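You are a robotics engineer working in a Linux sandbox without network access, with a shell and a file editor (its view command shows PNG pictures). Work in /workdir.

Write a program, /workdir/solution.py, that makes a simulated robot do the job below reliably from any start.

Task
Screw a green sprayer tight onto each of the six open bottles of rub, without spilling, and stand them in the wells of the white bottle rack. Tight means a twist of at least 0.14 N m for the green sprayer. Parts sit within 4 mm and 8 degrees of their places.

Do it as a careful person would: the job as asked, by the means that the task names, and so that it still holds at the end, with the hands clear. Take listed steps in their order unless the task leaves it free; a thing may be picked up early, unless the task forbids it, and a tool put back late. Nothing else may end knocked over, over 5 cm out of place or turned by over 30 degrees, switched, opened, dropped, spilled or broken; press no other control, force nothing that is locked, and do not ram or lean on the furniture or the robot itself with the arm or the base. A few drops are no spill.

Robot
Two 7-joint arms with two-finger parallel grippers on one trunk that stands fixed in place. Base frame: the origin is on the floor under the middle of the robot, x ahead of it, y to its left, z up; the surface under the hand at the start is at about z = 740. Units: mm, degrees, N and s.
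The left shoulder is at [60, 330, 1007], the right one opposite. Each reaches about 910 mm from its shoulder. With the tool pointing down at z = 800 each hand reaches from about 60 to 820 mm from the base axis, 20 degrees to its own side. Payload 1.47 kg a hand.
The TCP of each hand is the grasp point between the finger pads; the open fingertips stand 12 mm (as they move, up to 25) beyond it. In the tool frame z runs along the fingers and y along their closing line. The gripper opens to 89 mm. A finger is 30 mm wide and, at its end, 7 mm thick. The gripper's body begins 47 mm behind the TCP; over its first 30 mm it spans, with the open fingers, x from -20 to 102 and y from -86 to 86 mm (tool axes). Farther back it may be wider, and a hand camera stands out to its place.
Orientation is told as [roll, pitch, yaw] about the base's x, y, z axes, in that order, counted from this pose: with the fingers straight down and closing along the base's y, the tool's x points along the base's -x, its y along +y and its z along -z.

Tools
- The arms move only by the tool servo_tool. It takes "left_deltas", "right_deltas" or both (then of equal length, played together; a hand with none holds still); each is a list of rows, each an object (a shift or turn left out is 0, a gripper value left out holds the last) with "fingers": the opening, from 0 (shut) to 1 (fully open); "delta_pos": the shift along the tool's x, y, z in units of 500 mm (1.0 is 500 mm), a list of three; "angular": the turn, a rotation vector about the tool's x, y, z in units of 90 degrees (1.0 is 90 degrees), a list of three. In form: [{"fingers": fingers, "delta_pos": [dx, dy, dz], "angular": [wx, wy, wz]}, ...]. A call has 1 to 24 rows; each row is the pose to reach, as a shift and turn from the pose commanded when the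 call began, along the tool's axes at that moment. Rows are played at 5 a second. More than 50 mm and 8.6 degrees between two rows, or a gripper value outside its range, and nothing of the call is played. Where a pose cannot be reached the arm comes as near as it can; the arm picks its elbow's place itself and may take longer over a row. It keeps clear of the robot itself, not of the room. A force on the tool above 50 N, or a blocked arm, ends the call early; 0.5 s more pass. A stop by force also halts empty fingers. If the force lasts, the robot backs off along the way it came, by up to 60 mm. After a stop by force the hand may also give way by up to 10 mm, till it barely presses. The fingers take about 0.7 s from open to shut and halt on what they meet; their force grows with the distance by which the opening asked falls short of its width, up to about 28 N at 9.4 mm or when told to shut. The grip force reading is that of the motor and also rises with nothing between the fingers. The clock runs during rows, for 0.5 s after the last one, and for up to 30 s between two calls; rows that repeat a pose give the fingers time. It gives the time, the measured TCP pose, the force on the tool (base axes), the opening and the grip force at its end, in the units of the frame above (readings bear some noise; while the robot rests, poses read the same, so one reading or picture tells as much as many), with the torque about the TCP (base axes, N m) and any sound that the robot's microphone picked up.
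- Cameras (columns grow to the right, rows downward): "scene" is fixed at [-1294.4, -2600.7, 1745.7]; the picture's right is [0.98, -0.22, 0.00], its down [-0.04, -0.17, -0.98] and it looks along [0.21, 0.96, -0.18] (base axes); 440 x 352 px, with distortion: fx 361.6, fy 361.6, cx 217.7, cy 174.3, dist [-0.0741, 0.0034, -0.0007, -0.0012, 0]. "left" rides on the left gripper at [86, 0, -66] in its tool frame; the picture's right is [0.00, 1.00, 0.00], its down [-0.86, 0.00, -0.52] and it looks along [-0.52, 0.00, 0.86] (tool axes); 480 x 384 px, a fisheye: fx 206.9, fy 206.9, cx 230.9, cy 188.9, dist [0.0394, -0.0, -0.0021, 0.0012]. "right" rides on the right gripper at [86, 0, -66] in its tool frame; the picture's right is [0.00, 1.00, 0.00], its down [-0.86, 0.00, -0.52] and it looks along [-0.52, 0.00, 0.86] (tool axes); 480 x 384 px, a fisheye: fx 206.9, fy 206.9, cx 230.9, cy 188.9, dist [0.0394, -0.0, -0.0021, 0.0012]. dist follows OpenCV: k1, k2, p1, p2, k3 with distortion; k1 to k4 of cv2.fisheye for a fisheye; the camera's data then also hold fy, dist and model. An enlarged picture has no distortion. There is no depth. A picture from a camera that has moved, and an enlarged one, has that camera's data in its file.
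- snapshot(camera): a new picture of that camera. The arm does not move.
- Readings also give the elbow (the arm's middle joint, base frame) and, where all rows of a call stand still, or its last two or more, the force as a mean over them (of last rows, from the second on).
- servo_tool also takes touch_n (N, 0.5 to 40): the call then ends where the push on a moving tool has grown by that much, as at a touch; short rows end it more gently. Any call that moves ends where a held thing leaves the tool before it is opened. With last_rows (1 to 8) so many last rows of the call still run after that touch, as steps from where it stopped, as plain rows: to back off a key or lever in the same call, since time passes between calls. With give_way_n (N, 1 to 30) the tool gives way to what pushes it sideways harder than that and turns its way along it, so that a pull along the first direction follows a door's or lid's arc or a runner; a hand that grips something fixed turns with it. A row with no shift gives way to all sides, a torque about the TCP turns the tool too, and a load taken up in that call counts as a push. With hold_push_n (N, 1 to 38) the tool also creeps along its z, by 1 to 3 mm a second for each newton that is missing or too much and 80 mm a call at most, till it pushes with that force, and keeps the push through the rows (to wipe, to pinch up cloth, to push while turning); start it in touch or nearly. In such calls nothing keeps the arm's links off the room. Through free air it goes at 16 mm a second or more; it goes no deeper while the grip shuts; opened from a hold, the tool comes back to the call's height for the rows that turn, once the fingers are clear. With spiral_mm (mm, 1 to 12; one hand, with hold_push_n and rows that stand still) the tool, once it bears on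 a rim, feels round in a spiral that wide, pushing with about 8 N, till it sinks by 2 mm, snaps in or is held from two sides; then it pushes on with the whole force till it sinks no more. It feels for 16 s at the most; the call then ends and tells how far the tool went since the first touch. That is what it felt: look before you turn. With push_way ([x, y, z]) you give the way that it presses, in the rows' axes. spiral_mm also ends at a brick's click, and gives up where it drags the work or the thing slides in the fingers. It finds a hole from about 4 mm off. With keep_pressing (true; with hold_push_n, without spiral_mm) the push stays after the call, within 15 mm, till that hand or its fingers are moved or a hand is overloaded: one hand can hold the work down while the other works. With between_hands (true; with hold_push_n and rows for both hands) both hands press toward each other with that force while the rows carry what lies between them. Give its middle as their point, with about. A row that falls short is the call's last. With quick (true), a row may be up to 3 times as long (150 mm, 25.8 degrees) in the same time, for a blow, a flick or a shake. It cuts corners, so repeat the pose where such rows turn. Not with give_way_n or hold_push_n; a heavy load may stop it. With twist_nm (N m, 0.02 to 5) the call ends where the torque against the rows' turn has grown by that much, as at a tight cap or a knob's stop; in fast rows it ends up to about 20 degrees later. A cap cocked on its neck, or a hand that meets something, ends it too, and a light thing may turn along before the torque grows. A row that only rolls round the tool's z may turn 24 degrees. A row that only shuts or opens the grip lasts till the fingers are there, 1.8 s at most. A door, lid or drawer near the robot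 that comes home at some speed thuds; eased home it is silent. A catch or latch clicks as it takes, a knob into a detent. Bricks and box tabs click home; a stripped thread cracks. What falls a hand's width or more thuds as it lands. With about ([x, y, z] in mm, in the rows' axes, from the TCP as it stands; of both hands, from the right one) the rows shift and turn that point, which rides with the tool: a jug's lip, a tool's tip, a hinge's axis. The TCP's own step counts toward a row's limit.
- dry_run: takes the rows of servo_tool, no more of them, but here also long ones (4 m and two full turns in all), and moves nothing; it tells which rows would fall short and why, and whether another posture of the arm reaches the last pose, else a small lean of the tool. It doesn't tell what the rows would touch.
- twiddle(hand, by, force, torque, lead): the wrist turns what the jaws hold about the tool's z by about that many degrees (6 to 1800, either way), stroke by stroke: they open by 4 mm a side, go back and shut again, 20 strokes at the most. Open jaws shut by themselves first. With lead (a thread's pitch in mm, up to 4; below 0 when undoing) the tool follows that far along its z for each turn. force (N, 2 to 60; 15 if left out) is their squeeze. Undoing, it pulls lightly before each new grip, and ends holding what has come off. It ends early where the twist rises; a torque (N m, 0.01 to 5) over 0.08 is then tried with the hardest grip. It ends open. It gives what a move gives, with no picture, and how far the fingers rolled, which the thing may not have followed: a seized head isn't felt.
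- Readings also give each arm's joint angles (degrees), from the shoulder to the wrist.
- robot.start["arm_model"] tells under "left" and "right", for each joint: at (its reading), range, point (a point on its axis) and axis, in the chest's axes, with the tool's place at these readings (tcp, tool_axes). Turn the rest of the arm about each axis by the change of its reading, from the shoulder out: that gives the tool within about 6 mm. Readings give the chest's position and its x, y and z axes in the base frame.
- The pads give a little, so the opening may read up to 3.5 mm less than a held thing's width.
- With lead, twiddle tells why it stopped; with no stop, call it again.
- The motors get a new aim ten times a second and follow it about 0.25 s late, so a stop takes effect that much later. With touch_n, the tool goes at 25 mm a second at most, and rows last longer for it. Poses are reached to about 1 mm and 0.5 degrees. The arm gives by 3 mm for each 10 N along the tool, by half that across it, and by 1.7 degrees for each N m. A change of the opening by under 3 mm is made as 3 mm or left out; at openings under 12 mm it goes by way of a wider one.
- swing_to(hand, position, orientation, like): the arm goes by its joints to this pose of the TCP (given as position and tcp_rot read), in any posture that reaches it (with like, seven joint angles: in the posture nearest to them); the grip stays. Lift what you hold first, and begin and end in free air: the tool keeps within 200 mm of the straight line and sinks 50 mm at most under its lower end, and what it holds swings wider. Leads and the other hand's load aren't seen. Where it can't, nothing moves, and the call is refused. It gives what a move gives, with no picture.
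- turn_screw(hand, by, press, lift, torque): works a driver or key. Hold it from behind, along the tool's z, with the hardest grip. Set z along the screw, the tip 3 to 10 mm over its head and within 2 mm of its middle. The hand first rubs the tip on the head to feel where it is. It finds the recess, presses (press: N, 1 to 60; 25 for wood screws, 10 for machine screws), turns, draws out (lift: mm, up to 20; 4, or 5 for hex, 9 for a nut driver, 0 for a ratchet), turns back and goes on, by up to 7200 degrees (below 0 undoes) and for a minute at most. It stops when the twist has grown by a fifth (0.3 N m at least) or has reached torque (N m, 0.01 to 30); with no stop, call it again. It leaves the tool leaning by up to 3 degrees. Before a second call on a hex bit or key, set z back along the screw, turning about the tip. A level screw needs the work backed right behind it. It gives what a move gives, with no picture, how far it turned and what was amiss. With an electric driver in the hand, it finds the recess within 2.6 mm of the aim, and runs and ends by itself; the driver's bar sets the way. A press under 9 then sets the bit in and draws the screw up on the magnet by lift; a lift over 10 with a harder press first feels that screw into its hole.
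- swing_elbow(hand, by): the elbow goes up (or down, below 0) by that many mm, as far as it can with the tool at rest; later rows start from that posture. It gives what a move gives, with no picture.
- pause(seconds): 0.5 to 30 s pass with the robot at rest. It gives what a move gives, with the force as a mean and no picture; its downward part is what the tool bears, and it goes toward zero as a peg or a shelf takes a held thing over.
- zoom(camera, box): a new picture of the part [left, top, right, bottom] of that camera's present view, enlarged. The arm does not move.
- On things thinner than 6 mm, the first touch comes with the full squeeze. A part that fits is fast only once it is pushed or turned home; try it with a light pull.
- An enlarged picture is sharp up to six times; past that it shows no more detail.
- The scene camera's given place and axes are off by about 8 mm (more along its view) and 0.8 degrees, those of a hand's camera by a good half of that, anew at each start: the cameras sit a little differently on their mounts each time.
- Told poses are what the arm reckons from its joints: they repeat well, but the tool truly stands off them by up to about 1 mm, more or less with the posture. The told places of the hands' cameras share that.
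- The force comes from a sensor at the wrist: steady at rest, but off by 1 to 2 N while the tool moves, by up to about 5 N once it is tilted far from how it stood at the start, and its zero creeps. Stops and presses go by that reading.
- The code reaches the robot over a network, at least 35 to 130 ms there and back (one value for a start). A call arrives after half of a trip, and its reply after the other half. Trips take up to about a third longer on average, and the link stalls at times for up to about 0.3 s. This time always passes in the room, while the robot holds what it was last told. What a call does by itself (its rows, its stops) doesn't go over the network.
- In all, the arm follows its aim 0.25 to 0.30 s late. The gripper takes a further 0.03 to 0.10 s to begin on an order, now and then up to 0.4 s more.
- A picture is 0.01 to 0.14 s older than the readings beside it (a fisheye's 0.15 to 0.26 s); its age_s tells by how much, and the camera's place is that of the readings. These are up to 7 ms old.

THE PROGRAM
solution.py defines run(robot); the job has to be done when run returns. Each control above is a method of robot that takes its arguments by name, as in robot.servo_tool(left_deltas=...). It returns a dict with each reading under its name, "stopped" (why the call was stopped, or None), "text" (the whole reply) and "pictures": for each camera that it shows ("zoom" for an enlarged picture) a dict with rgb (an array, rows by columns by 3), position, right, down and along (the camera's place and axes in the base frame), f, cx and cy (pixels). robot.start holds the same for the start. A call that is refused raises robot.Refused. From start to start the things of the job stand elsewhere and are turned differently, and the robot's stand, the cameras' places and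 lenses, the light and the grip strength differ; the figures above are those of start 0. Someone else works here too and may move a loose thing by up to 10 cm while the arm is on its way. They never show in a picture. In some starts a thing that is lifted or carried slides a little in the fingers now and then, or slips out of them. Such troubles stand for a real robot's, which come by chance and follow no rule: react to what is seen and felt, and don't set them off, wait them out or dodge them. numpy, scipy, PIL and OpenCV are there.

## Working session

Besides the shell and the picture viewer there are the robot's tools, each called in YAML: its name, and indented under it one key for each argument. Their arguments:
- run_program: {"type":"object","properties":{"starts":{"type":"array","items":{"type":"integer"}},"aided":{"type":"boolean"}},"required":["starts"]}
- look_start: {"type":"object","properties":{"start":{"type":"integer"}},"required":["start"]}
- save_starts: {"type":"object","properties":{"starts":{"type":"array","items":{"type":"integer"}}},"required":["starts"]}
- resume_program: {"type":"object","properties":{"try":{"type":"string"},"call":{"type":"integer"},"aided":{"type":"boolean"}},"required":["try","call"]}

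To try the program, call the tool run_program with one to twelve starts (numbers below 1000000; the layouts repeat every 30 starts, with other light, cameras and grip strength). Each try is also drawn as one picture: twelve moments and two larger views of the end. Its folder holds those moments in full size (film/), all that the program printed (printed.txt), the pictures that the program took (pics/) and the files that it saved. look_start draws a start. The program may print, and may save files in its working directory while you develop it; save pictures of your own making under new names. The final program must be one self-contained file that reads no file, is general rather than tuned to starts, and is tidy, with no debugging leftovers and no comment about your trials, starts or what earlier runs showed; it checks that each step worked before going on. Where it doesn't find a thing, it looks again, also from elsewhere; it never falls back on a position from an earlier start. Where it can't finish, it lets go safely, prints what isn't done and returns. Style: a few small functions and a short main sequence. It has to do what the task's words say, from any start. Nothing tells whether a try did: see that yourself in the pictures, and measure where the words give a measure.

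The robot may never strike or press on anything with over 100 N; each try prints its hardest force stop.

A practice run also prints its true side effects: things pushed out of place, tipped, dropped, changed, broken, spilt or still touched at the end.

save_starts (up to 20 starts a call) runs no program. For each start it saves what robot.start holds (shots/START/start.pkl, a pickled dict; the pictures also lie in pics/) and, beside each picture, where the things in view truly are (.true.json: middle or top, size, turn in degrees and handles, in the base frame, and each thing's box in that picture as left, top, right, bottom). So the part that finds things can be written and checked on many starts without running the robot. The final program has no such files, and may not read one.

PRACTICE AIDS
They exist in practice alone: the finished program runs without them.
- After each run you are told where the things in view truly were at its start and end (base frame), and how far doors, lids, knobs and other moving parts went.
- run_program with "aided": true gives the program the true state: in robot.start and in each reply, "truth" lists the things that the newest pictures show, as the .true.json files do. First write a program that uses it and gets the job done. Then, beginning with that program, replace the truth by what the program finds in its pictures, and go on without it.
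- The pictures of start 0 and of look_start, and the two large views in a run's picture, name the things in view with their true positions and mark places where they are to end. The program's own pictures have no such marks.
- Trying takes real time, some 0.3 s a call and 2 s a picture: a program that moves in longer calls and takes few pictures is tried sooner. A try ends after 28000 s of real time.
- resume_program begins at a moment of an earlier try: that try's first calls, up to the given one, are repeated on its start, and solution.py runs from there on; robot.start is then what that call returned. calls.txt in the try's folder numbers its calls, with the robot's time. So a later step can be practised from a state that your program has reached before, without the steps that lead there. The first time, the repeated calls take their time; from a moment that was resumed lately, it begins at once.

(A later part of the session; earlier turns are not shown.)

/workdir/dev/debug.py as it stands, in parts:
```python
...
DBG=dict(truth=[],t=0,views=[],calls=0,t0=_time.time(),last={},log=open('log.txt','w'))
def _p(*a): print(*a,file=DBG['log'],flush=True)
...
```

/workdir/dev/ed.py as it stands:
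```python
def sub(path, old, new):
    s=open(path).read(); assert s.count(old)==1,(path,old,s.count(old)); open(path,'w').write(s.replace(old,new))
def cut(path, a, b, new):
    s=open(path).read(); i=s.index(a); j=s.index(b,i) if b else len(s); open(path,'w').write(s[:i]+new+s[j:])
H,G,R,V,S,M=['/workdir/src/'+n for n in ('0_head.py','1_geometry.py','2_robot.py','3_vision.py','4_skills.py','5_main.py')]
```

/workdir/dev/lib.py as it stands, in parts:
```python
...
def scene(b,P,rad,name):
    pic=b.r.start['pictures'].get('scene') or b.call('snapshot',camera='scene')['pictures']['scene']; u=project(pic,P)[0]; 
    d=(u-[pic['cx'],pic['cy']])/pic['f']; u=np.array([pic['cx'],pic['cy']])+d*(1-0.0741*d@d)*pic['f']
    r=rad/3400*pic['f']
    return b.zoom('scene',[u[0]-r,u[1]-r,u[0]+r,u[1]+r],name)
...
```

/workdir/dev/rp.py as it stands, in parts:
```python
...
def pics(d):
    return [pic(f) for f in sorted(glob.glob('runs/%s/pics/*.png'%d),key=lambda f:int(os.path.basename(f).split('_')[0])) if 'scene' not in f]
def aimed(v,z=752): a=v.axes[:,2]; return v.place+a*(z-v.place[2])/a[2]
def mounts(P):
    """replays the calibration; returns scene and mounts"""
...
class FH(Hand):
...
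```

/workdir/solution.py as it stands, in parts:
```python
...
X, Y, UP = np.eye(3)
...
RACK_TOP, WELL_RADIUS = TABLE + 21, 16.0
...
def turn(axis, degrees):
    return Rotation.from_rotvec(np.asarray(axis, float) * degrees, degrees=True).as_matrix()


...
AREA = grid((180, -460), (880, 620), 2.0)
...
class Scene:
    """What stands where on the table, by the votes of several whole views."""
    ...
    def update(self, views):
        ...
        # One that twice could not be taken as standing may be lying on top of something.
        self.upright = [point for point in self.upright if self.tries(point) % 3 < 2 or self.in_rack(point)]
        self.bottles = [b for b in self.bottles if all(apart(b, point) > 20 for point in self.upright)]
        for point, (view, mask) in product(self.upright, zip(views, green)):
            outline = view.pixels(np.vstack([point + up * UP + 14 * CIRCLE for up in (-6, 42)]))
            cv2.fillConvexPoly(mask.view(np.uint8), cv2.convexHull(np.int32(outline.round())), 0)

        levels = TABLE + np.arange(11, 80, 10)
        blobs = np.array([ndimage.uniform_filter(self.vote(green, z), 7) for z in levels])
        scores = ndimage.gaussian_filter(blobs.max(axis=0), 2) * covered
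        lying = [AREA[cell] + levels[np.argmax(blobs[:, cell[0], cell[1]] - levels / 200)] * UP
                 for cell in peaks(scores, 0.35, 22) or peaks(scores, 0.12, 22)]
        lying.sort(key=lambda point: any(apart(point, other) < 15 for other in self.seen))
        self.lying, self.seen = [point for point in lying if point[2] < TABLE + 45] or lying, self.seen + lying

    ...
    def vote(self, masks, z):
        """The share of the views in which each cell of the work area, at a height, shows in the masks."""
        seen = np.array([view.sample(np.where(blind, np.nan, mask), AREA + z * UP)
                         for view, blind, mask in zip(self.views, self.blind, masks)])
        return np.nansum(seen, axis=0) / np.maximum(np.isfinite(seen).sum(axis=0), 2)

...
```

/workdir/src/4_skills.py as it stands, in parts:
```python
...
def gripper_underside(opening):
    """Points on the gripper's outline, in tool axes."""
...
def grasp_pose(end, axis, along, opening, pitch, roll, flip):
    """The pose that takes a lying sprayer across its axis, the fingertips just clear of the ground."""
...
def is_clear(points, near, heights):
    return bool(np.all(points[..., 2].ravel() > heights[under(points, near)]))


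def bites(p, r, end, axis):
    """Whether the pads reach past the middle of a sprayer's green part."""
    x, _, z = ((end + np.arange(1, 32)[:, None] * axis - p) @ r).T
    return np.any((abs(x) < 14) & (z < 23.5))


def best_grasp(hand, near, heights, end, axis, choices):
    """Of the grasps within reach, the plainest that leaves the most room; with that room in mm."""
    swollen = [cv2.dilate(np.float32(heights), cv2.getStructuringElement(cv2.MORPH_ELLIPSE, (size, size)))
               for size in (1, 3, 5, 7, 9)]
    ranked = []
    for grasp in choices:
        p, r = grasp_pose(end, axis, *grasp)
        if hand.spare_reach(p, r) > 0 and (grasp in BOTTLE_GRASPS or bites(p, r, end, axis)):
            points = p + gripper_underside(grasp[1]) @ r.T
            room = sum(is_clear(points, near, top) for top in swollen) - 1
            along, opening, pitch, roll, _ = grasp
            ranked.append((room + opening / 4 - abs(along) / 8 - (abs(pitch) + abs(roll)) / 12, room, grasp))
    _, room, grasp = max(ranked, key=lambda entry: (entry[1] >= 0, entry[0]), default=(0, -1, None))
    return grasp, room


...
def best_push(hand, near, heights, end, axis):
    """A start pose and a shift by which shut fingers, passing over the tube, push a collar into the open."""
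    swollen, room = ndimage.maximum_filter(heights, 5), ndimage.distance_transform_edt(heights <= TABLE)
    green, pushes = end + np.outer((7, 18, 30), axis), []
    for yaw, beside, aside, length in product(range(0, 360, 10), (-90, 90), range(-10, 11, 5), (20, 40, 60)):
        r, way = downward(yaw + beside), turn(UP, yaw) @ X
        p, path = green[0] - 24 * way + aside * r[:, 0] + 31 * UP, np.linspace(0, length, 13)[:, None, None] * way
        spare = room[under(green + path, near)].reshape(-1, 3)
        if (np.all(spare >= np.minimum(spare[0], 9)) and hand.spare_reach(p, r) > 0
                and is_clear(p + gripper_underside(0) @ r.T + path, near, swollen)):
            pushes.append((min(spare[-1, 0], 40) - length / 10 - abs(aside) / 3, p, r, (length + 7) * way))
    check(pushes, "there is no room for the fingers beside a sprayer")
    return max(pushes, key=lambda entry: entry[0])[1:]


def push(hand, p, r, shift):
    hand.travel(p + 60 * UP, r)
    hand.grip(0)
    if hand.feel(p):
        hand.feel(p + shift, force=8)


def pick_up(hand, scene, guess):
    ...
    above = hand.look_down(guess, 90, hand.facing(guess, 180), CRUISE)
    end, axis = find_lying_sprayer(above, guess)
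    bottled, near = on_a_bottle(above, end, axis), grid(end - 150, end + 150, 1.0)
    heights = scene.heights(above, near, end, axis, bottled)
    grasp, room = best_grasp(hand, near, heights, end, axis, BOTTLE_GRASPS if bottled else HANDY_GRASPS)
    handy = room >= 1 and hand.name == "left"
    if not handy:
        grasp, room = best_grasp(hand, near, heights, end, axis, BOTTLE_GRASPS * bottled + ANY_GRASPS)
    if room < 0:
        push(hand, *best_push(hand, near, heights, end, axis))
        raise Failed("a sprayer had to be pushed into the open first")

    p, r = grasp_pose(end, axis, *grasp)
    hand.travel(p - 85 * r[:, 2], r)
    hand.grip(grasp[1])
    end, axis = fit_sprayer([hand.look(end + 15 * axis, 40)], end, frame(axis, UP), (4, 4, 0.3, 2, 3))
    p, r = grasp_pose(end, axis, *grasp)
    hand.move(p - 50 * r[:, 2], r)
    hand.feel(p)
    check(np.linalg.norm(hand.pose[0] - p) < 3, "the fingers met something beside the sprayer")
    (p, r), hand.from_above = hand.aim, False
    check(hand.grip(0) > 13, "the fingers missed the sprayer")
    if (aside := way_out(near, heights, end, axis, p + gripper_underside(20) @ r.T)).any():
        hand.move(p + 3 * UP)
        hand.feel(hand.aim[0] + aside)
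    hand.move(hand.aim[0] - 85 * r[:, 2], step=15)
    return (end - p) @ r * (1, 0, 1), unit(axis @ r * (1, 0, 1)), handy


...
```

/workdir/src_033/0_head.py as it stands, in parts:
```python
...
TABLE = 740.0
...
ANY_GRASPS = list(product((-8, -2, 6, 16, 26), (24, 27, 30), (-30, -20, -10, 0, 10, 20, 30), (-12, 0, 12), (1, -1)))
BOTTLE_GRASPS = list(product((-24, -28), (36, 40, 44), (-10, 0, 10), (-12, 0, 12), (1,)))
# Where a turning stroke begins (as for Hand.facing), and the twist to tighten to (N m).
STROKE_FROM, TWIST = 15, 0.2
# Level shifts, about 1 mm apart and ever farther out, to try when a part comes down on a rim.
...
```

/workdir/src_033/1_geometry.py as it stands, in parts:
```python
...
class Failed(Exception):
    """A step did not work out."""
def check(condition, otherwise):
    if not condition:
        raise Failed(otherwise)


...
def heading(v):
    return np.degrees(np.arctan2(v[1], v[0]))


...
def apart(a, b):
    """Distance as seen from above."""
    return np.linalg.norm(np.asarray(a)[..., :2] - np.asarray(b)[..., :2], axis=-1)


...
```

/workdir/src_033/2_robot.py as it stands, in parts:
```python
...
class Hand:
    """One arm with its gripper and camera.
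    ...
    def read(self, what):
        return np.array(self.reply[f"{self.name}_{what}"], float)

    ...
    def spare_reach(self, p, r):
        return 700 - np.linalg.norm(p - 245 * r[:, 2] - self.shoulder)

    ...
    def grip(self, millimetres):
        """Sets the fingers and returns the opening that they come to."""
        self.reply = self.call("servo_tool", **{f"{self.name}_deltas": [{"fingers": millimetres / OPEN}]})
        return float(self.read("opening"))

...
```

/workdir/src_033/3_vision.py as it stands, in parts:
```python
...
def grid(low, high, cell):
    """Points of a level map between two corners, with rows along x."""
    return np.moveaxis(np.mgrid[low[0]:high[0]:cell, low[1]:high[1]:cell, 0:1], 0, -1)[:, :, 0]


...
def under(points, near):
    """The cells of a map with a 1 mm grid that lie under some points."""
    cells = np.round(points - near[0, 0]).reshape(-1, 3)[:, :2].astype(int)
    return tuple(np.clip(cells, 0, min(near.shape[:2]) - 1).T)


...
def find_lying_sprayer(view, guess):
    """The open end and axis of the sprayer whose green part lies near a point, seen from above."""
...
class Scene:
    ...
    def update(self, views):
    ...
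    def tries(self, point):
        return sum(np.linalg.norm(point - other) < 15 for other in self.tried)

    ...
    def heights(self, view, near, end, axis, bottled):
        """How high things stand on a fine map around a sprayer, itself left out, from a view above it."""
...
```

View /workdir/pics/m.png

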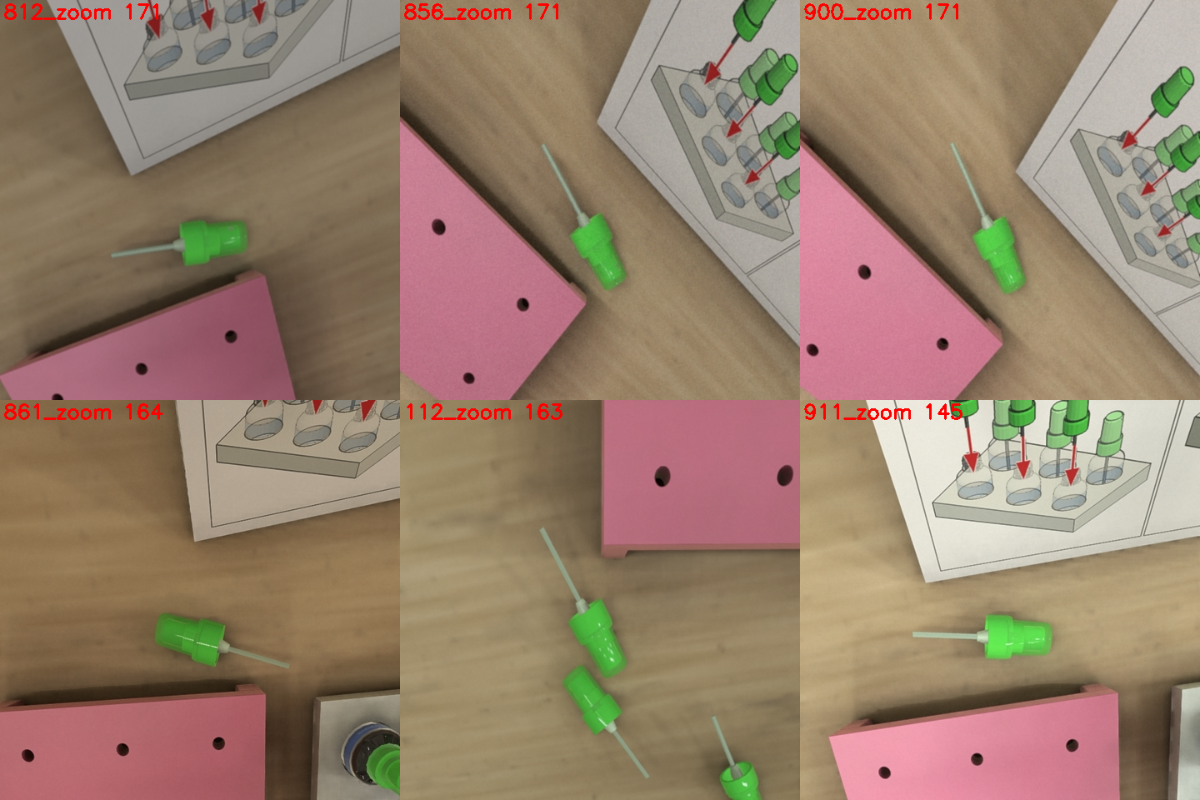

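```bash
cd /workdir && cat > dev/lane.py <<'E'
exec(open('dev/rp.py').read())
out=[]
for d,n,hn in (('033_start171',812,'left'),('033_start171',856,'right'),('033_start171',900,'left'),('033_start164',861,'left'),('033_start163',112,'left'),('033_start145',911,'left')):
    P=pics(d); sc,M=mounts(P)
    whole=[v for v in P if v.bend is not None and v.n<n][-8:]
    sc.update(whole)
    v=[v for v in P if v.n==n][0]; v.mount=M[hn]
    g=min(sc.lying,key=lambda p:apart(p,aimed(v)))
    end,axis=find_lying_sprayer(v,g)
    near=grid(end-150,end+150,1.0); H=sc.heights(v,near,end,axis,False)
    h=FH(hn)
    print(d,n,end.round(1),axis.round(2),'leaflet',sc.leaflet[0],round(heading(sc.leaflet[1][:,0])))
    print('  any',best_grasp(h,near,H,end,axis,ANY_GRASPS),end=' ')
    keep=bites; bites=lambda *a:True
    print('nobite',best_grasp(h,near,H,end,axis,ANY_GRASPS),'tube',best_grasp(h,near,H,end,axis,list(product((-26,-34,-42),(14,),(-30,-15,0,15,30),(-24,-12,0,12,24),(1,-1)))))
    bites=keep
    p,r,s=best_push(h,near,H,end,axis); print('  push',p.round(),round(heading(-r[:,0])),s.round())
    im=np.dstack([np.uint8(np.clip((H-TABLE)*2.5,0,255))]*3).copy()
    for q in end+np.arange(-37,34)[:,None]*axis: im[under(q,near)]=(0,255,0)
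    for t in (0,1):
        im[under(p+t*s+gripper_underside(0)@r.T,near)]=(255,255*t,0)
    out.append(cv2.resize(im[::-1,::-1],(450,450),interpolation=0))
cv2.imwrite('pics/m.png',np.vstack([np.hstack(out[i:i+3]) for i in range(0,len(out),3)])[...,::-1])
E
python3 dev/lane.py; for r in 786,797 828,838 868,880; do sed -n ${r}p runs/033_start171/calls.txt | tr '\n' ';'; echo; done
```

```text
786 1252.0 s swing_to;787 1253.3 s pause;788 1253.4 s snapshot;789 1255.6 s swing_to;790 1256.8 s pause;791 1256.9 s snapshot;792 1261.2 s swing_to;793 1266.4 s swing_to;794 1268.4 s swing_to;795 1269.6 s pause;796 1269.7 s zoom;797 1273.3 s swing_to;
828 1327.4 s snapshot;829 1331.5 s swing_to;830 1332.7 s pause;831 1332.8 s snapshot;832 1334.3 s swing_to;833 1335.5 s pause;834 1335.6 s snapshot;835 1339.8 s swing_to;836 1345.5 s swing_to;837 1347.5 s swing_to;838 1348.7 s pause;
868 1395.8 s snapshot;869 1403.5 s swing_to;870 1404.7 s pause;871 1404.8 s snapshot;872 1408.9 s swing_to;873 1410.1 s pause;874 1410.2 s snapshot;875 1411.7 s swing_to;876 1412.9 s pause;877 1413.0 s snapshot;878 1416.6 s swing_to;879 1423.2 s swing_to;880 1424.4 s pause;Traceback (most recent call last):
  File "/workdir/dev/lane.py", line 9, in <module>
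    end,axis=find_lying_sprayer(v,g)
             ~~~~~~~~~~~~~~~~~~^^^^^
  File "/workdir/src/3_vision.py", line 203, in find_lying_sprayer
    check(scores[cell] > 0.5, "the sprayer is not where it was seen")
    ~~~~~^^^^^^^^^^^^^^^^^^^^^^^^^^^^^^^^^^^^^^^^^^^^^^^^^^^^^^^^^^^^
  File "/workdir/src/1_geometry.py", line 10, in check
    raise Failed(otherwise)
Failed: the sprayer is not where it was seen
```

View /workdir/pics/m.png

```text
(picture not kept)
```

```bash
cd /workdir && sed -i 's/^    g=min(sc.lying.*/    g=min(sc.lying,key=lambda p:apart(p,aimed(v))); print("lying",np.round(sc.lying).tolist(),aimed(v).round(),v.told_place.round(),[w.name for w in whole]); g=g if apart(g,aimed(v))<15 else aimed(v)/' dev/lane.py && python3 dev/lane.py; for r in 796,804 838,846 880,890; do sed -n ${r}p runs/033_start171/calls.txt | tr '\n' ';'; echo; done
```

```text
lying [[426.0, 72.0, 751.0], [616.0, 262.0, 751.0], [538.0, -40.0, 751.0], [538.0, 78.0, 751.0], [354.0, 58.0, 751.0], [576.0, 146.0, 751.0]] [418. 200. 752.] [ 576.  146. 1041.] ['013_right', '017_right', '021_right', '024_right', '030_left', '034_left', '038_left', '041_left']
796 1269.7 s zoom;797 1273.3 s swing_to;798 1275.0 s servo_tool;799 1276.5 s servo_tool;800 1279.8 s servo_tool;801 1281.8 s servo_tool;802 1282.9 s servo_tool;803 1284.4 s servo_tool;804 1286.2 s servo_tool;
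838 1348.7 s pause;839 1348.8 s zoom;840 1352.7 s swing_to;841 1354.5 s servo_tool;842 1356.0 s servo_tool;843 1359.2 s servo_tool;844 1361.5 s servo_tool;845 1362.6 s servo_tool;846 1364.2 s servo_tool;
880 1424.4 s pause;881 1424.5 s zoom;882 1427.1 s swing_to;883 1428.8 s servo_tool;884 1430.1 s servo_tool;885 1431.3 s pause;886 1431.4 s zoom;887 1432.5 s servo_tool;888 1435.4 s servo_tool;889 1436.4 s servo_tool;890 1438.5 s servo_tool;Traceback (most recent call last):
  File "/workdir/dev/lane.py", line 9, in <module>
    end,axis=find_lying_sprayer(v,g)
             ~~~~~~~~~~~~~~~~~~^^^^^
  File "/workdir/src/3_vision.py", line 203, in find_lying_sprayer
    check(scores[cell] > 0.5, "the sprayer is not where it was seen")
    ~~~~~^^^^^^^^^^^^^^^^^^^^^^^^^^^^^^^^^^^^^^^^^^^^^^^^^^^^^^^^^^^^
  File "/workdir/src/1_geometry.py", line 10, in check
    raise Failed(otherwise)
Failed: the sprayer is not where it was seen
```

```bash
cd /workdir && sed -i 's/^    g=min(sc.lying.*/    g=min(sc.lying,key=lambda p:apart(p,v.told_place))/' dev/lane.py && python3 dev/lane.py; for r in 750,762; do sed -n ${r}p runs/033_start171/calls.txt | tr '\n' ';'; echo; done
```

```text
033_start171 812 [575.6 156.1 752.5] [-0.21 -0.97 -0.13] leaflet [620. -40.   0.] 2
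  any ((-2, 30, 0, 0, 1), -1) nobite ((-2, 30, 0, 0, 1), -1) tube ((-26, 14, 0, 0, 1), 3)
  push [574. 173. 783.] 0 [ -0. -67.   0.]
033_start171 856 [578.1 145.3 752.4] [-0.28 -0.95 -0.12] leaflet [620. -42.   0.] 2
  any ((6, 30, 0, 0, 1), -1) nobite ((6, 30, 0, 0, 1), -1) tube ((-34, 14, -15, 0, -1), 4)
  push [573. 114. 783.] -20 [ 9. 25.  0.]
033_start171 900 [594.8 169.2 753.1] [-0.33 -0.94 -0.13] leaflet [620. -42.   0.] 2
  any ((6, 24, -20, 12, 1), 1) nobite ((6, 24, -20, 12, 1), 1) tube ((-34, 14, -15, 12, 1), 2)
  push [588. 139. 783.] -10 [12. 66.  0.]
033_start164 861 [571.  291.8 752.4] [ 0.31  0.94 -0.13] leaflet [640.  88.   0.] 6
  any ((-2, 30, 0, 0, 1), -1) nobite ((26, 24, -30, 0, -1), 0) tube ((-26, 14, 0, 0, 1), -1)
  push [574. 323. 782.] 10 [ 12. -66.   0.]
033_start163 112 [523.3 272.  752.7] [-0.92 -0.38 -0.12] leaflet [660. -28.   0.] -8
  any ((-2, 30, 0, 0, 1), -1) nobite ((-2, 30, 0, 0, 1), -1) tube ((-42, 14, 0, 0, 1), 3)
  push [525. 292. 783.] 160 [-16. -44.   0.]
033_start145 911 [728.8 217.5 752.6] [-0.2  -0.97 -0.13] leaflet [750.  34.   0.] -3
  any ((-2, 30, 0, 0, 1), -1) nobite ((-2, 30, 0, 0, 1), -1) tube ((-26, 14, -15, 12, 1), 4)
  push [727. 187. 783.] 0 [ 0. 27.  0.]
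750 1183.7 s swing_to;751 1187.1 s swing_to;752 1188.3 s pause;753 1188.4 s zoom;754 1193.2 s swing_to;755 1194.8 s servo_tool;756 1196.1 s servo_tool;757 1199.4 s servo_tool;758 1201.8 s servo_tool;759 1203.3 s servo_tool;760 1204.4 s servo_tool;761 1205.8 s servo_tool;762 1206.7 s swing_to;
```

View /workdir/pics/m.png

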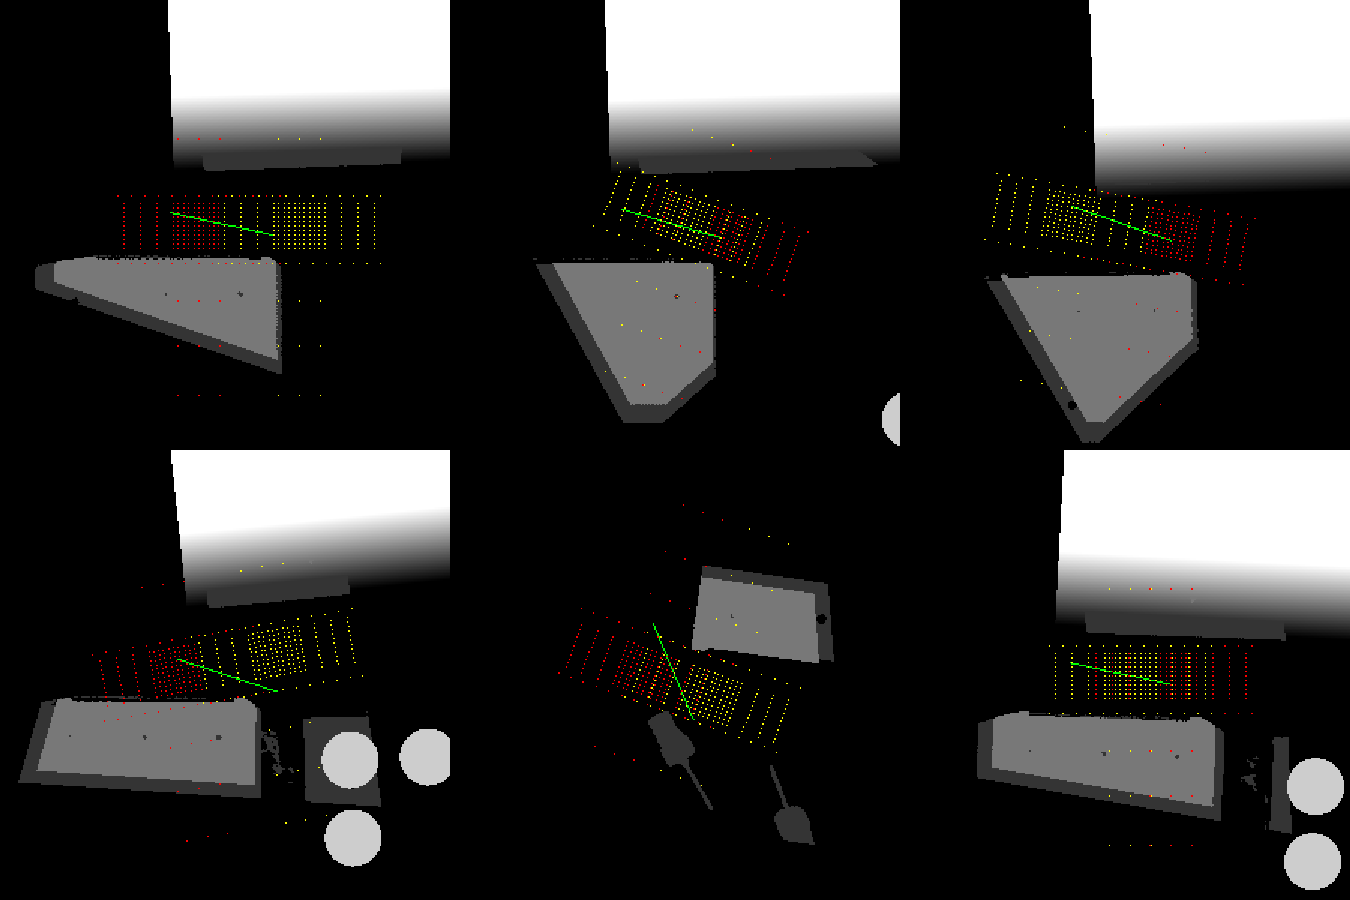

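```bash
cd /workdir && python3 - <<'E'
exec(open('dev/ed.py').read())
sub(H,"""BOTTLE_GRASPS = list(product((-24, -28), (36, 40, 44), (-10, 0, 10), (-12, 0, 12), (1,)))
""","""BOTTLE_GRASPS = list(product((-24, -28), (36, 40, 44), (-10, 0, 10), (-12, 0, 12), (1,)))
TUBE_GRASPS = list(product((-26, -32, -38), (14,), (-30, -15, 0, 15, 30), (-12, 0, 12), (1, -1)))
""")
cut(S,"def bites(","def best_grasp(",'''def bites(p, r, end, way):
    """Whether the pads reach past the middle of the part that runs the given way from a sprayer's open end."""
    x, _, z = ((end + np.arange(1, 32)[:, None] * way - p) @ r).T
    return np.any((abs(x) < 14) & (z < 23.5))


''')
sub(S,"""        p, r = grasp_pose(end, axis, *grasp)
        if hand.spare_reach(p, r) > 0 and (grasp in BOTTLE_GRASPS or bites(p, r, end, axis)):
            points = p + gripper_underside(grasp[1]) @ r.T
            room = sum(is_clear(points, near, top) for top in swollen) - 1
            along, opening, pitch, roll, _ = grasp
""","""        (p, r), (along, opening, pitch, roll, _) = grasp_pose(end, axis, *grasp), grasp
        if hand.spare_reach(p, r) > 0 and bites(p, r, end, axis if along > -20 else -axis):
            points = p + gripper_underside(opening) @ r.T
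            room = sum(is_clear(points, near, top) for top in swollen) - 1
""")
sub(S,'''    """A start pose and a shift by which shut fingers, passing over the tube, push a collar into the open."""''',
 '''    """A start pose and a shift by which shut fingers push a collar into the open; empty if there is none."""''')
sub(S,"""    check(pushes, "there is no room for the fingers beside a sprayer")
    return max(pushes, key=lambda entry: entry[0])[1:]
""","""    return max(pushes, key=lambda entry: entry[0], default=())[1:]
""")
sub(S,"""    if room < 0:
        push(hand, *best_push(hand, near, heights, end, axis))
        raise Failed("a sprayer had to be pushed into the open first")
""","""    if room < 0 and scene.tries(guess) % 3 and (way := best_push(hand, near, heights, end, axis)):
        push(hand, *way)
        raise Failed("a sprayer had to be pushed into the open first")
    if room < 0 and not bottled:
        grasp, room = best_grasp(hand, near, heights, end, axis, TUBE_GRASPS)
    check(room >= 0, "there is no room for the fingers beside a sprayer")
""")
sub(S,"""check(hand.grip(0) > 13, "the fingers missed the sprayer")""","""check(hand.grip(0) > 13 or grasp in TUBE_GRASPS, "the fingers missed the sprayer")""")
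E
cat build.sh; ls dev; cat dev/debug.py 2>/dev/null | head -60
```

```text
#!/bin/sh
# build.sh [debug|verbose]
cd /workdir; cat src/*.py > solution.py
if [ -n "$1" ]; then echo "VERBOSE=$([ "$1" = verbose ] && echo True || echo False)" >> solution.py; [ -n "$2" ] && cat $2 >> solution.py; cat dev/debug.py >> solution.py; fi
python3 -c "import solution" && wc -l solution.py
cal.py
d1.py
debug.py
e1.py
e2.py
e3.py
e4.py
e5.py
ed.py
ends.py
faults.py
faults_built.py
first.py
fits.py
kin.py
lane.py
lay.py
lib.py
mount3.py
mounts.pkl
off.py
refit.py
rp.py
surv.py
track.py
x1.py
x2.py
x3.py
x4.py
x5.py
x6.py


# ---- development logging
import pickle, functools, traceback, time as _time
np.set_printoptions(precision=1,suppress=True,linewidth=200)
DBG=dict(truth=[],t=0,views=[],calls=0,t0=_time.time(),last={},log=open('log.txt','w'))
def _p(*a): print(*a,file=DBG['log'],flush=True)
def _f(x):
    if isinstance(x,np.ndarray): return (str(np.round(x,3).tolist()) if x.ndim==1 and abs(x).max()<=1.001 else str(x)) if x.ndim==1 else 'M'
    if isinstance(x,(tuple,list)): return '('+','.join(_f(k) for k in x[:8])+')'
    if isinstance(x,(float,np.floating)): return '%.2f'%x
    if isinstance(x,Hand): return x.name
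    if isinstance(x,View): return 'v%d'%getattr(x,'n',-1)
    if isinstance(x,Scene): return 'Scene(rack %s b%s lying %s up %s)'%(x.rack[:2],[k[:2].astype(int).tolist() for k in x.bottles],[k.astype(int).tolist() for k in x.lying],[k[:2].astype(int).tolist() for k in x.upright])
    return str(x)[:40]
def _near(p,name):
    c=[t for t in DBG['truth'] if name in t['name'] and 'holder' not in t['name']]
    if not c: return ''
    t=min(c,key=lambda t:apart(t['centre'],p)+.2*abs(t['centre'][2]-p[2])); return ' | true %s tilt %s'%(t['centre'],t.get('tilt'))
_call=Hand.call
def call(self,control,**a):
    o=_call(self,control,**a); DBG['calls']+=1; DBG['t']=o.get('time',DBG['t'])
    if isinstance(o.get('truth'),list) and o.get('pictures'): DBG['truth']=o['truth']
    snd=[l for l in o['text'].split('\n') if 'heard' in l.lower()]
    st=(o.get('stopped') or '')
    if st or snd or DBG.get('verbose') and control=='servo_tool':
        _p('      c%d'%DBG['calls'],self.name,control,'TOUCH' if 'as much as was asked' in st else 'TWIST' if 'torque grew' in st else 'STOP '+st[:200] if st else '',snd or '',o[self.name+'_position'],'F',o[self.name+'_ft_force'],'M',o[self.name+'_moment'],'op',o[self.name+'_opening'],'g',o[self.name+'_grip_force'],'rot',o[self.name+'_tcp_rot'])
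    return o
Hand.call=call
_look=Hand.look
def look(self,*a):
    v=_look(self,*a); v.n=DBG['calls']
    d=dict(v.__dict__); d['rgb']=d['rgb'].astype(np.uint8); d['mount']=d['mount'].copy(); d['truth']=DBG['truth']; d['pose']=self.pose; d['hand']=self.name; DBG['views'].append(d); return v
Hand.look=look
def _wrap(name,truth=None,args=False,verbose=False):
    f=globals()[name]
    @functools.wraps(f)
    def g(*a,**k):
        c0=DBG['calls']; old=DBG.get('verbose'); DBG['verbose']=verbose or old
        try: r=f(*a,**k)
        except Failed as e:
            _p('  !! c%d-%d t%d %s%s failed: %s'%(c0,DBG['calls'],DBG['t'],name,_f([x for x in a if not isinstance(x,Scene)]),e)); raise
        finally: DBG['verbose']=old
        p=r[0] if isinstance(r,tuple) else r
        _p('  c%d-%d t%d r%d %s%s -> %s%s'%(c0,DBG['calls'],DBG['t'],_time.time()-DBG['t0'],name,_f([x for x in a if not isinstance(x,Scene)]) if args else '',_f(a[2] if name=='survey' else r),_near(p,truth) if truth and p is not None else '')); return r
    globals()[name]=g
for _n in ('survey','calibrate','best_grasp','put_down','hang','in_hand','insert','clamp','take_upright','tap_home','present','back_off','dark_disc','on_a_bottle'):
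    if _n in globals(): _wrap(_n)
_wrap('pick_up',args=True); _wrap('stand_in_well',args=True); _wrap('fit_sprayer','green'); _wrap('find_bottle','bottle of'); _wrap('tighten'); _wrap('run_down',verbose=VERBOSE)
_run=run
def run(robot):
    try: _run(robot)
    except Exception: traceback.print_exc(limit=-3,file=__import__('sys').stdout)
    finally: pickle.dump(DBG['views'],open('views.pkl','wb')); print('real %d s'%(_time.time()-DBG['t0']))
```

```bash
cd /workdir && python3 - <<'E'
exec(open('dev/rp.py').read())
P=pics('033_start167'); sc,M=mounts(P)
open('dev/preset.py','w').write('''
_M=%r
_init=Hand.__init__
def _i(self,robot,name):
    _init(self,robot,name); self.mount[:]=_M[name]; self.calibrated=True
Hand.__init__=_i
_grip=Hand.grip
def _g(self,mm):
    o=_grip(self,mm)
    if DBG['calls']<70: _p('   grip',self.name,mm,o,self.read('grip_force'))
    return o
Hand.grip=_g
ATTEMPTS=5
'''%{k:v.tolist() for k,v in M.items()})
E
./build.sh debug dev/preset.py
```

```text
1122 solution.py
```

resume_program:
  try: "033_start167"
  call: 768
  aided: true

```text
start 167: the program ran to its end; ended at 1650 s after 284 calls; force stops 0; side effects: none; picture: runs/034_start167/film.png
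truly, at the start (base frame, mm): white bottle rack middle [553.0, 132.0, 750.0], turned -14.0 degrees; open bottle of rub middle [451.0, -79.0, 771.0], turned -38.0 degrees; open bottle of rub middle [511.0, -74.0, 771.0], turned 9.0 degrees; open bottle of rub middle [570.0, -69.0, 771.0], turned 56.0 degrees; open bottle of rub middle [446.0, -21.0, 771.0], turned 103.0 degrees; open bottle of rub middle [506.0, -16.0, 771.0], turned 150.0 degrees; open bottle of rub middle [566.0, -11.0, 771.0], turned -163.0 degrees; green sprayer middle [478.0, 321.0, 752.0], turned -15.0 degrees; green sprayer middle [717.0, 323.0, 752.0], turned 172.0 degrees; green sprayer middle [562.0, 419.0, 752.0], turned -161.0 degrees; green sprayer middle [471.0, 228.0, 752.0], turned -125.0 degrees; green sprayer middle [421.0, 197.0, 752.0], turned -142.0 degrees; green sprayer middle [522.0, 380.0, 752.0], turned -62.0 degrees; small blue tray middle [508.0, -45.0, 747.0], turned -85.0 degrees; pink sprayer holder middle [639.0, 324.0, 764.0], turned -91.0 degrees; drip pan middle [639.0, 635.0, 750.0], turned -90.0 degrees
truly, at the end (base frame, mm): white bottle rack middle [553.0, 132.0, 750.0], turned -14.0 degrees; open bottle of rub middle [599.0, 94.0, 773.0], turned -171.0 degrees; open bottle of rub middle [508.0, 168.0, 773.0], turned -116.0 degrees; open bottle of rub middle [497.0, 119.0, 773.0], turned -74.0 degrees; open bottle of rub middle [611.0, 144.0, 773.0], turned -33.0 degrees; open bottle of rub middle [560.0, 156.0, 773.0], turned 13.0 degrees; open bottle of rub middle [547.0, 106.0, 773.0], turned 64.0 degrees; green sprayer middle [560.0, 156.0, 787.0], turned -104.0 degrees; green sprayer middle [497.0, 119.0, 787.0], turned 29.0 degrees; green sprayer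 middle [599.0, 94.0, 787.0], turned -121.0 degrees; green sprayer middle [508.0, 168.0, 787.0], turned -132.0 degrees; green sprayer middle [547.0, 106.0, 787.0], turned -101.0 degrees; green sprayer middle [611.0, 144.0, 787.0], turned -99.0 degrees; pink sprayer holder middle [639.0, 324.0, 764.0], turned -91.0 degrees
Looking again, because there is no room for the fingers beside a sprayer.
Done: six bottles stand in the rack with their sprayers tight.
real 6474 s
```

```bash
cd /workdir; cut -c1-260 runs/034_start167/log.txt | head -60
```

```text
   grip right 89.0 89.0 0.1
  c4-7 t1199 r4290 back_off -> None
   grip right 89.0 89.0 0.0
   grip left 89.0 89.0 0.0
  c7-35 t1244 r4401 survey -> Scene(rack [552. 132.] b[[570, -70]] lying [[532, 130, 761]] up [[598, 94], [546, 106], [560, 156], [610, 144], [508, 168]])
  c38-38 t1252 r4420 fit_sprayer -> ([524.3 119.9 764.1],[0.628, 0.767, -0.131]) | true [524.0, 118.0, 773.0] tilt 97
  c38-38 t1252 r4420 on_a_bottle -> False
  c38-38 t1252 r4420 best_grasp -> ((-2,30,0,0,1),-1)
  c38-38 t1252 r4420 best_grasp -> ((-2,30,0,0,1),-1)
  c38-38 t1252 r4420 best_grasp -> ((-26,14,0,0,1),-1)
  !! c35-38 t1252 pick_up(left,[532. 130. 761.]) failed: there is no room for the fingers beside a sprayer
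   grip right 89.0 89.0 0.1
  c38-41 t1258 r4435 back_off -> None
   grip right 89.0 89.0 0.1
   grip left 89.0 89.0 0.1
  c41-69 t1300 r4546 survey -> Scene(rack [552. 132.] b[[570, -70]] lying [[530, 128, 771]] up [[610, 144], [546, 106], [598, 94], [560, 156], [508, 168]])
  c73-73 t1309 r4569 fit_sprayer -> ([524.8 118.5 772.9],[0.627, 0.769, -0.127]) | true [524.0, 118.0, 773.0] tilt 97
  c73-73 t1309 r4569 on_a_bottle -> False
  c73-73 t1309 r4569 best_grasp -> ((-2,30,0,0,1),-1)
  c73-73 t1309 r4570 best_grasp -> ((-2,30,0,0,1),-1)
  c73-73 t1309 r4570 best_grasp -> ((-38,14,0,0,1),4)
  c78-78 t1318 r4593 fit_sprayer -> ([524.4 118.8 772.5],[0.626, 0.768, -0.139]) | true [524.0, 118.0, 773.0] tilt 97
  c69-82 t1325 r4620 pick_up(right,[530. 128. 771.]) -> ([-37.6  -0.   15.8],[-0.99, -0.0, 0.139],False)
      c86 right servo_tool TOUCH  [382.0, 200.0, 767.2] F [-0.2, 0.6, -0.5] M [-0.11, -0.05, 0.0] op 2.6 g 24.3 rot [0.0, 0.0, 90.0]
  c82-90 t1344 r4664 put_down -> None
  c90-93 t1347 r4670 back_off -> None
  c93-121 t1392 r4777 survey -> Scene(rack [552. 130.] b[[570, -70]] lying [[386, 252, 751]] up [[598, 94], [610, 144], [546, 106], [560, 156], [508, 168]])
  c124-124 t1400 r4793 fit_sprayer -> ([387.3 238.9 752.6],[-0.053, 0.99, -0.13]) | true [388.0, 237.0, 752.0] tilt 97
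  c124-124 t1400 r4793 on_a_bottle -> False
  c124-124 t1400 r4793 best_grasp -> ((-2,30,0,0,1),4)
  c129-129 t1407 r4806 fit_sprayer -> ([387.5 238.9 751.7],[-0.057, 0.989, -0.138]) | true [388.0, 237.0, 752.0] tilt 97
  c121-133 t1414 r4821 pick_up(left,[386. 252. 751.]) -> ([-2.  -0.  15.8],[-0.99, 0.0, 0.138],True)
  c133-137 t1420 r4840 present -> None
  c146-146 t1434 r4878 fit_sprayer -> ([400.1  76.8 974.2],[-0.005, 0.015, 1.0]) | true [400.0, 78.0, 973.0] tilt 1
  c146-150 t1439 r4892 take_upright -> None
  c157-157 t1448 r4913 dark_disc -> [570. -70. 779.]
  c157-157 t1448 r4913 find_bottle -> [570.5 -69.6 744. ] | true [571.0, -69.0, 771.0] tilt 0
  c161-161 t1454 r4925 fit_sprayer -> ([570.3 -70.  844.4],[-0.008, -0.009, 1.0]) | true [570.0, -69.0, 843.0] tilt 0
  c159-161 t1454 r4925 hang -> 44.22
  c163-163 t1455 r4928 dark_disc -> [568.5 -70.6 779. ]
      c165 right servo_tool TOUCH  [571.2, -69.1, 834.8] F [0.0, 0.5, 0.6] M [-0.07, -0.03, 0.0] op 16.0 g 27.8 rot [-0.1, -0.1, 11.9]
  c164-165 t1460 r4943 tap_home -> None
  c153-165 t1460 r4943 insert -> [571.2 -69.1 790.6]
  c194-194 t1507 r5403 fit_sprayer -> ([570.5 -71.7 786.6],[0.002, -0.001, 1.0]) | true [571.0, -71.0, 785.0] tilt 0
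  c194-198 t1514 r5476 take_upright -> None
  c165-198 t1514 r5476 run_down -> None
  c206-206 t1523 r5573 fit_sprayer -> ([399.3  76.5 976.1],[0.002, -0.018, 1.0]) | true [400.0, 78.0, 975.0] tilt 0
  c204-206 t1523 r5573 hang -> 26.33
  c198-210 t1530 r5649 clamp -> True
  c217-217 t1541 r5747 fit_sprayer -> ([399.7  77.1 974.4],[0.003, -0.01, 1.0]) | true [400.0, 78.0, 973.0] tilt 0
  c217-221 t1548 r5825 take_upright -> None
      c222 right servo_tool TWIST  [398.0, 76.2, 1001.8] F [0.7, 0.9, 0.1] M [-0.03, 0.01, -0.05] op 20.5 g 27.7 rot [0.9, 0.0, 11.1]
      c226 right servo_tool TWIST  [400.1, 77.1, 1001.3] F [0.2, 0.6, 0.3] M [-0.01, 0.01, -0.06] op 20.5 g 28.2 rot [0.7, -0.1, 33.1]
  c217-228 t1560 r5970 tighten -> None
  c229-233 t1568 r6066 take_upright -> None
  c242-242 t1582 r6218 dark_disc -> [496.  117.3 761. ]
  c245-245 t1584 r6247 fit_sprayer -> ([496.1 118.4 913.5],[-0.006, 0.005, 1.0]) | true [496.0, 119.0, 912.0] tilt 0
  c243-245 t1584 r6247 hang -> 26.47
      c248 right servo_tool TOUCH  [497.1, 118.3, 815.5] F [0.7, 0.6, 0.6] M [-0.06, 0.03, -0.02] op 20.5 g 27.5 rot [0.0, 0.0, -59.0]
  c247-248 t1592 r6329 tap_home -> None
```

```bash
cd /workdir; tail -4 runs/034_start167/log.txt | cut -c1-250
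```

```text
  c247-248 t1592 r6329 tap_home -> None
  c238-250 t1594 r6338 stand_in_well(right,[495.  118.3 761. ],M) -> None
  c253-256 t1604 r6363 back_off -> None
  c256-284 t1650 r6474 survey -> Scene(rack [552. 132.] b[] lying [] up [[546, 106], [598, 94], [610, 144], [560, 156], [496, 118], [508, 168]])
```

```bash
cd /workdir && python3 - <<'E'
exec(open('dev/rp.py').read())
P=pics('033_start167'); sc,M=mounts(P)
W=[v for v in P if v.bend is not None and v.n>825]
Z=[v for v in P if v.bend is None and v.n>825]
for i in range(0,8*7,8):
    sc.update(W[i:i+8]); v=Z[i//8]; hn='left' if abs(heading(-v.told_axes[:,1]))>0 and abs(heading(-v.told_axes[:,1])-heading(sc.lying[0]-(60,330,0)))%180<5 else 'right'
    v.mount=M[hn]; end,axis=find_lying_sprayer(v,sc.lying[0])
    near=grid(end-150,end+150,1.0); H=sc.heights(v,near,end,axis,False)
    print(np.round(sc.lying).tolist(),hn,end.round(1),best_grasp(FH(hn),near,H,end,axis,TUBE_GRASPS))
E
```

```text
[[530.0, 128.0, 771.0]] left [524.4 119.7 773. ] ((-38, 14, 0, 0, 1), 4)
[[538.0, 138.0, 761.0]] left [524.  119.3 764.3] ((-26, 14, 0, 0, 1), -1)
[[538.0, 136.0, 761.0]] right [524.8 118.5 763.9] ((-26, 14, 0, 0, 1), -1)
[[530.0, 130.0, 771.0]] left [524.3 119.8 773.2] ((-38, 14, 0, 0, 1), 4)
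[[540.0, 140.0, 761.0]] left [523.7 119.2 764.3] ((-26, 14, 0, 0, 1), -1)
[[536.0, 134.0, 751.0]] right [524.7 117.9 754.4] ((-26, 14, 0, 0, 1), -1)
[[530.0, 128.0, 771.0]] left [524.3 119.6 773.2] ((-38, 14, 0, 0, 1), 4)
```

```bash
cd /workdir && python3 - <<'E'
exec(open('dev/ed.py').read())
sub(V,"""        blobs = np.array([ndimage.uniform_filter(self.vote(green, z), 7) for z in levels])
""","""        beside_rack = np.any(abs((AREA - self.rack) @ turn(UP, self.rack_yaw))[..., :2] > (78, 52), axis=-1)
        blobs = np.array([ndimage.uniform_filter(self.vote(green, z), 7) * (beside_rack | (z > RACK_TOP))
                          for z in levels])
""")
sub(S,"""check(hand.grip(0) > 13 or grasp in TUBE_GRASPS, "the fingers missed the sprayer")""","""check(hand.grip(0) > (1.5 if grasp in TUBE_GRASPS else 13), "the fingers missed the sprayer")""")
E
cat > dev/reg.py <<'E'
import sys,importlib.util,glob
from multiprocessing import Pool
exec(open('dev/rp.py').read())
spec=importlib.util.spec_from_file_location('old','runs/033_start144/solution.py'); old=importlib.util.module_from_spec(spec); spec.loader.exec_module(old)
def one(d):
    P=pics(d); sc,M=mounts(P); W=[v for v in P if v.bend is not None][2:]; out=[]
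    for i in range(0,min(len(W)-7,8*8),8):
        a,b=Scene(),old.Scene(); a.update(W[i:i+8]); b.update(W[i:i+8])
        A,B=[sorted(np.round(s.lying).astype(int).tolist()) for s in (a,b)]
        if A!=B: out.append('%s %d new %s old %s'%(d,i//8,[x for x in A if x not in B],[x for x in B if x not in A]))
    return d,len(W)//8,out
if __name__=='__main__':
    with Pool(4) as p:
        for d,n,out in p.imap(one,[x[5:] for x in sorted(glob.glob('runs/033_*')+glob.glob('runs/030_*'))]): print(d,n,'surveys',*out,sep='\n   ' if out else ' ')
E
nproc; timeout 560 python3 dev/reg.py; grep -rhoE "op 0\.[0-9] g [0-9.]+|missed.*" runs/03[12]_*/log.txt | sort | uniq -c | head
```

```text
2
030_start132 5 surveys
030_start133 4 surveys
030_start134 4 surveys
030_start135 3 surveys
030_start136 4 surveys
030_start137 4 surveys
030_start138 4 surveys
030_start139 3 surveys
030_start140 2 surveys
030_start141 15 surveys
030_start142 2 surveys
030_start143 3 surveys
033_start144 4 surveys
033_start145 5 surveys
033_start146 2 surveys
033_start147 4 surveys
033_start148 4 surveys
033_start149 2 surveys
033_start162 4 surveys
033_start163 5 surveys
033_start164 5 surveys
033_start167
   15
   surveys
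   033_start167 1 new [[528, 124, 781]] old [[542, 140, 761]]
   033_start167 3 new [[540, 138, 771]] old [[540, 140, 761]]
   033_start167 4 new [[530, 128, 771]] old [[530, 128, 761]]
   033_start167 5 new [[530, 128, 771]] old [[538, 138, 761]]
   033_start167 6 new [[538, 136, 771]] old [[540, 138, 761]]
033_start168 3 surveys
033_start171 6 surveys
      2 missed the sprayer
      1 op 0.0 g 18.8
      1 op 0.0 g 19.0
      1 op 0.0 g 19.1
      1 op 0.0 g 21.1
      1 op 0.0 g 21.4
      1 op 0.0 g 21.9
      1 op 0.0 g 22.7
      1 op 0.0 g 22.8
      1 op 0.0 g 22.9
```

```bash
cd /workdir; grep -H "Looking again" runs/02[2-9]_*/printed.txt runs/03[03]_*/printed.txt | grep -v "no room" | sed -E 's#runs/([0-9]+)_start([0-9]+)/printed.txt:Looking again, because#\1 \2#; s/; the commanded.*//' | cut -c1-130 | grep -E "left the tool|slipped"
```

```text
026 67 the right hand was stopped on its way: stopped in row 4 (right hand): the held thing left the tool
027 60 the right hand was stopped on its way: stopped in row 4 (right hand): the held thing left the tool
033 145 the left hand was stopped on its way: stopped in row 5 (left hand): the held thing left the tool
033 167 the left arm was stopped: stopped (left hand): the held thing left the tool
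```

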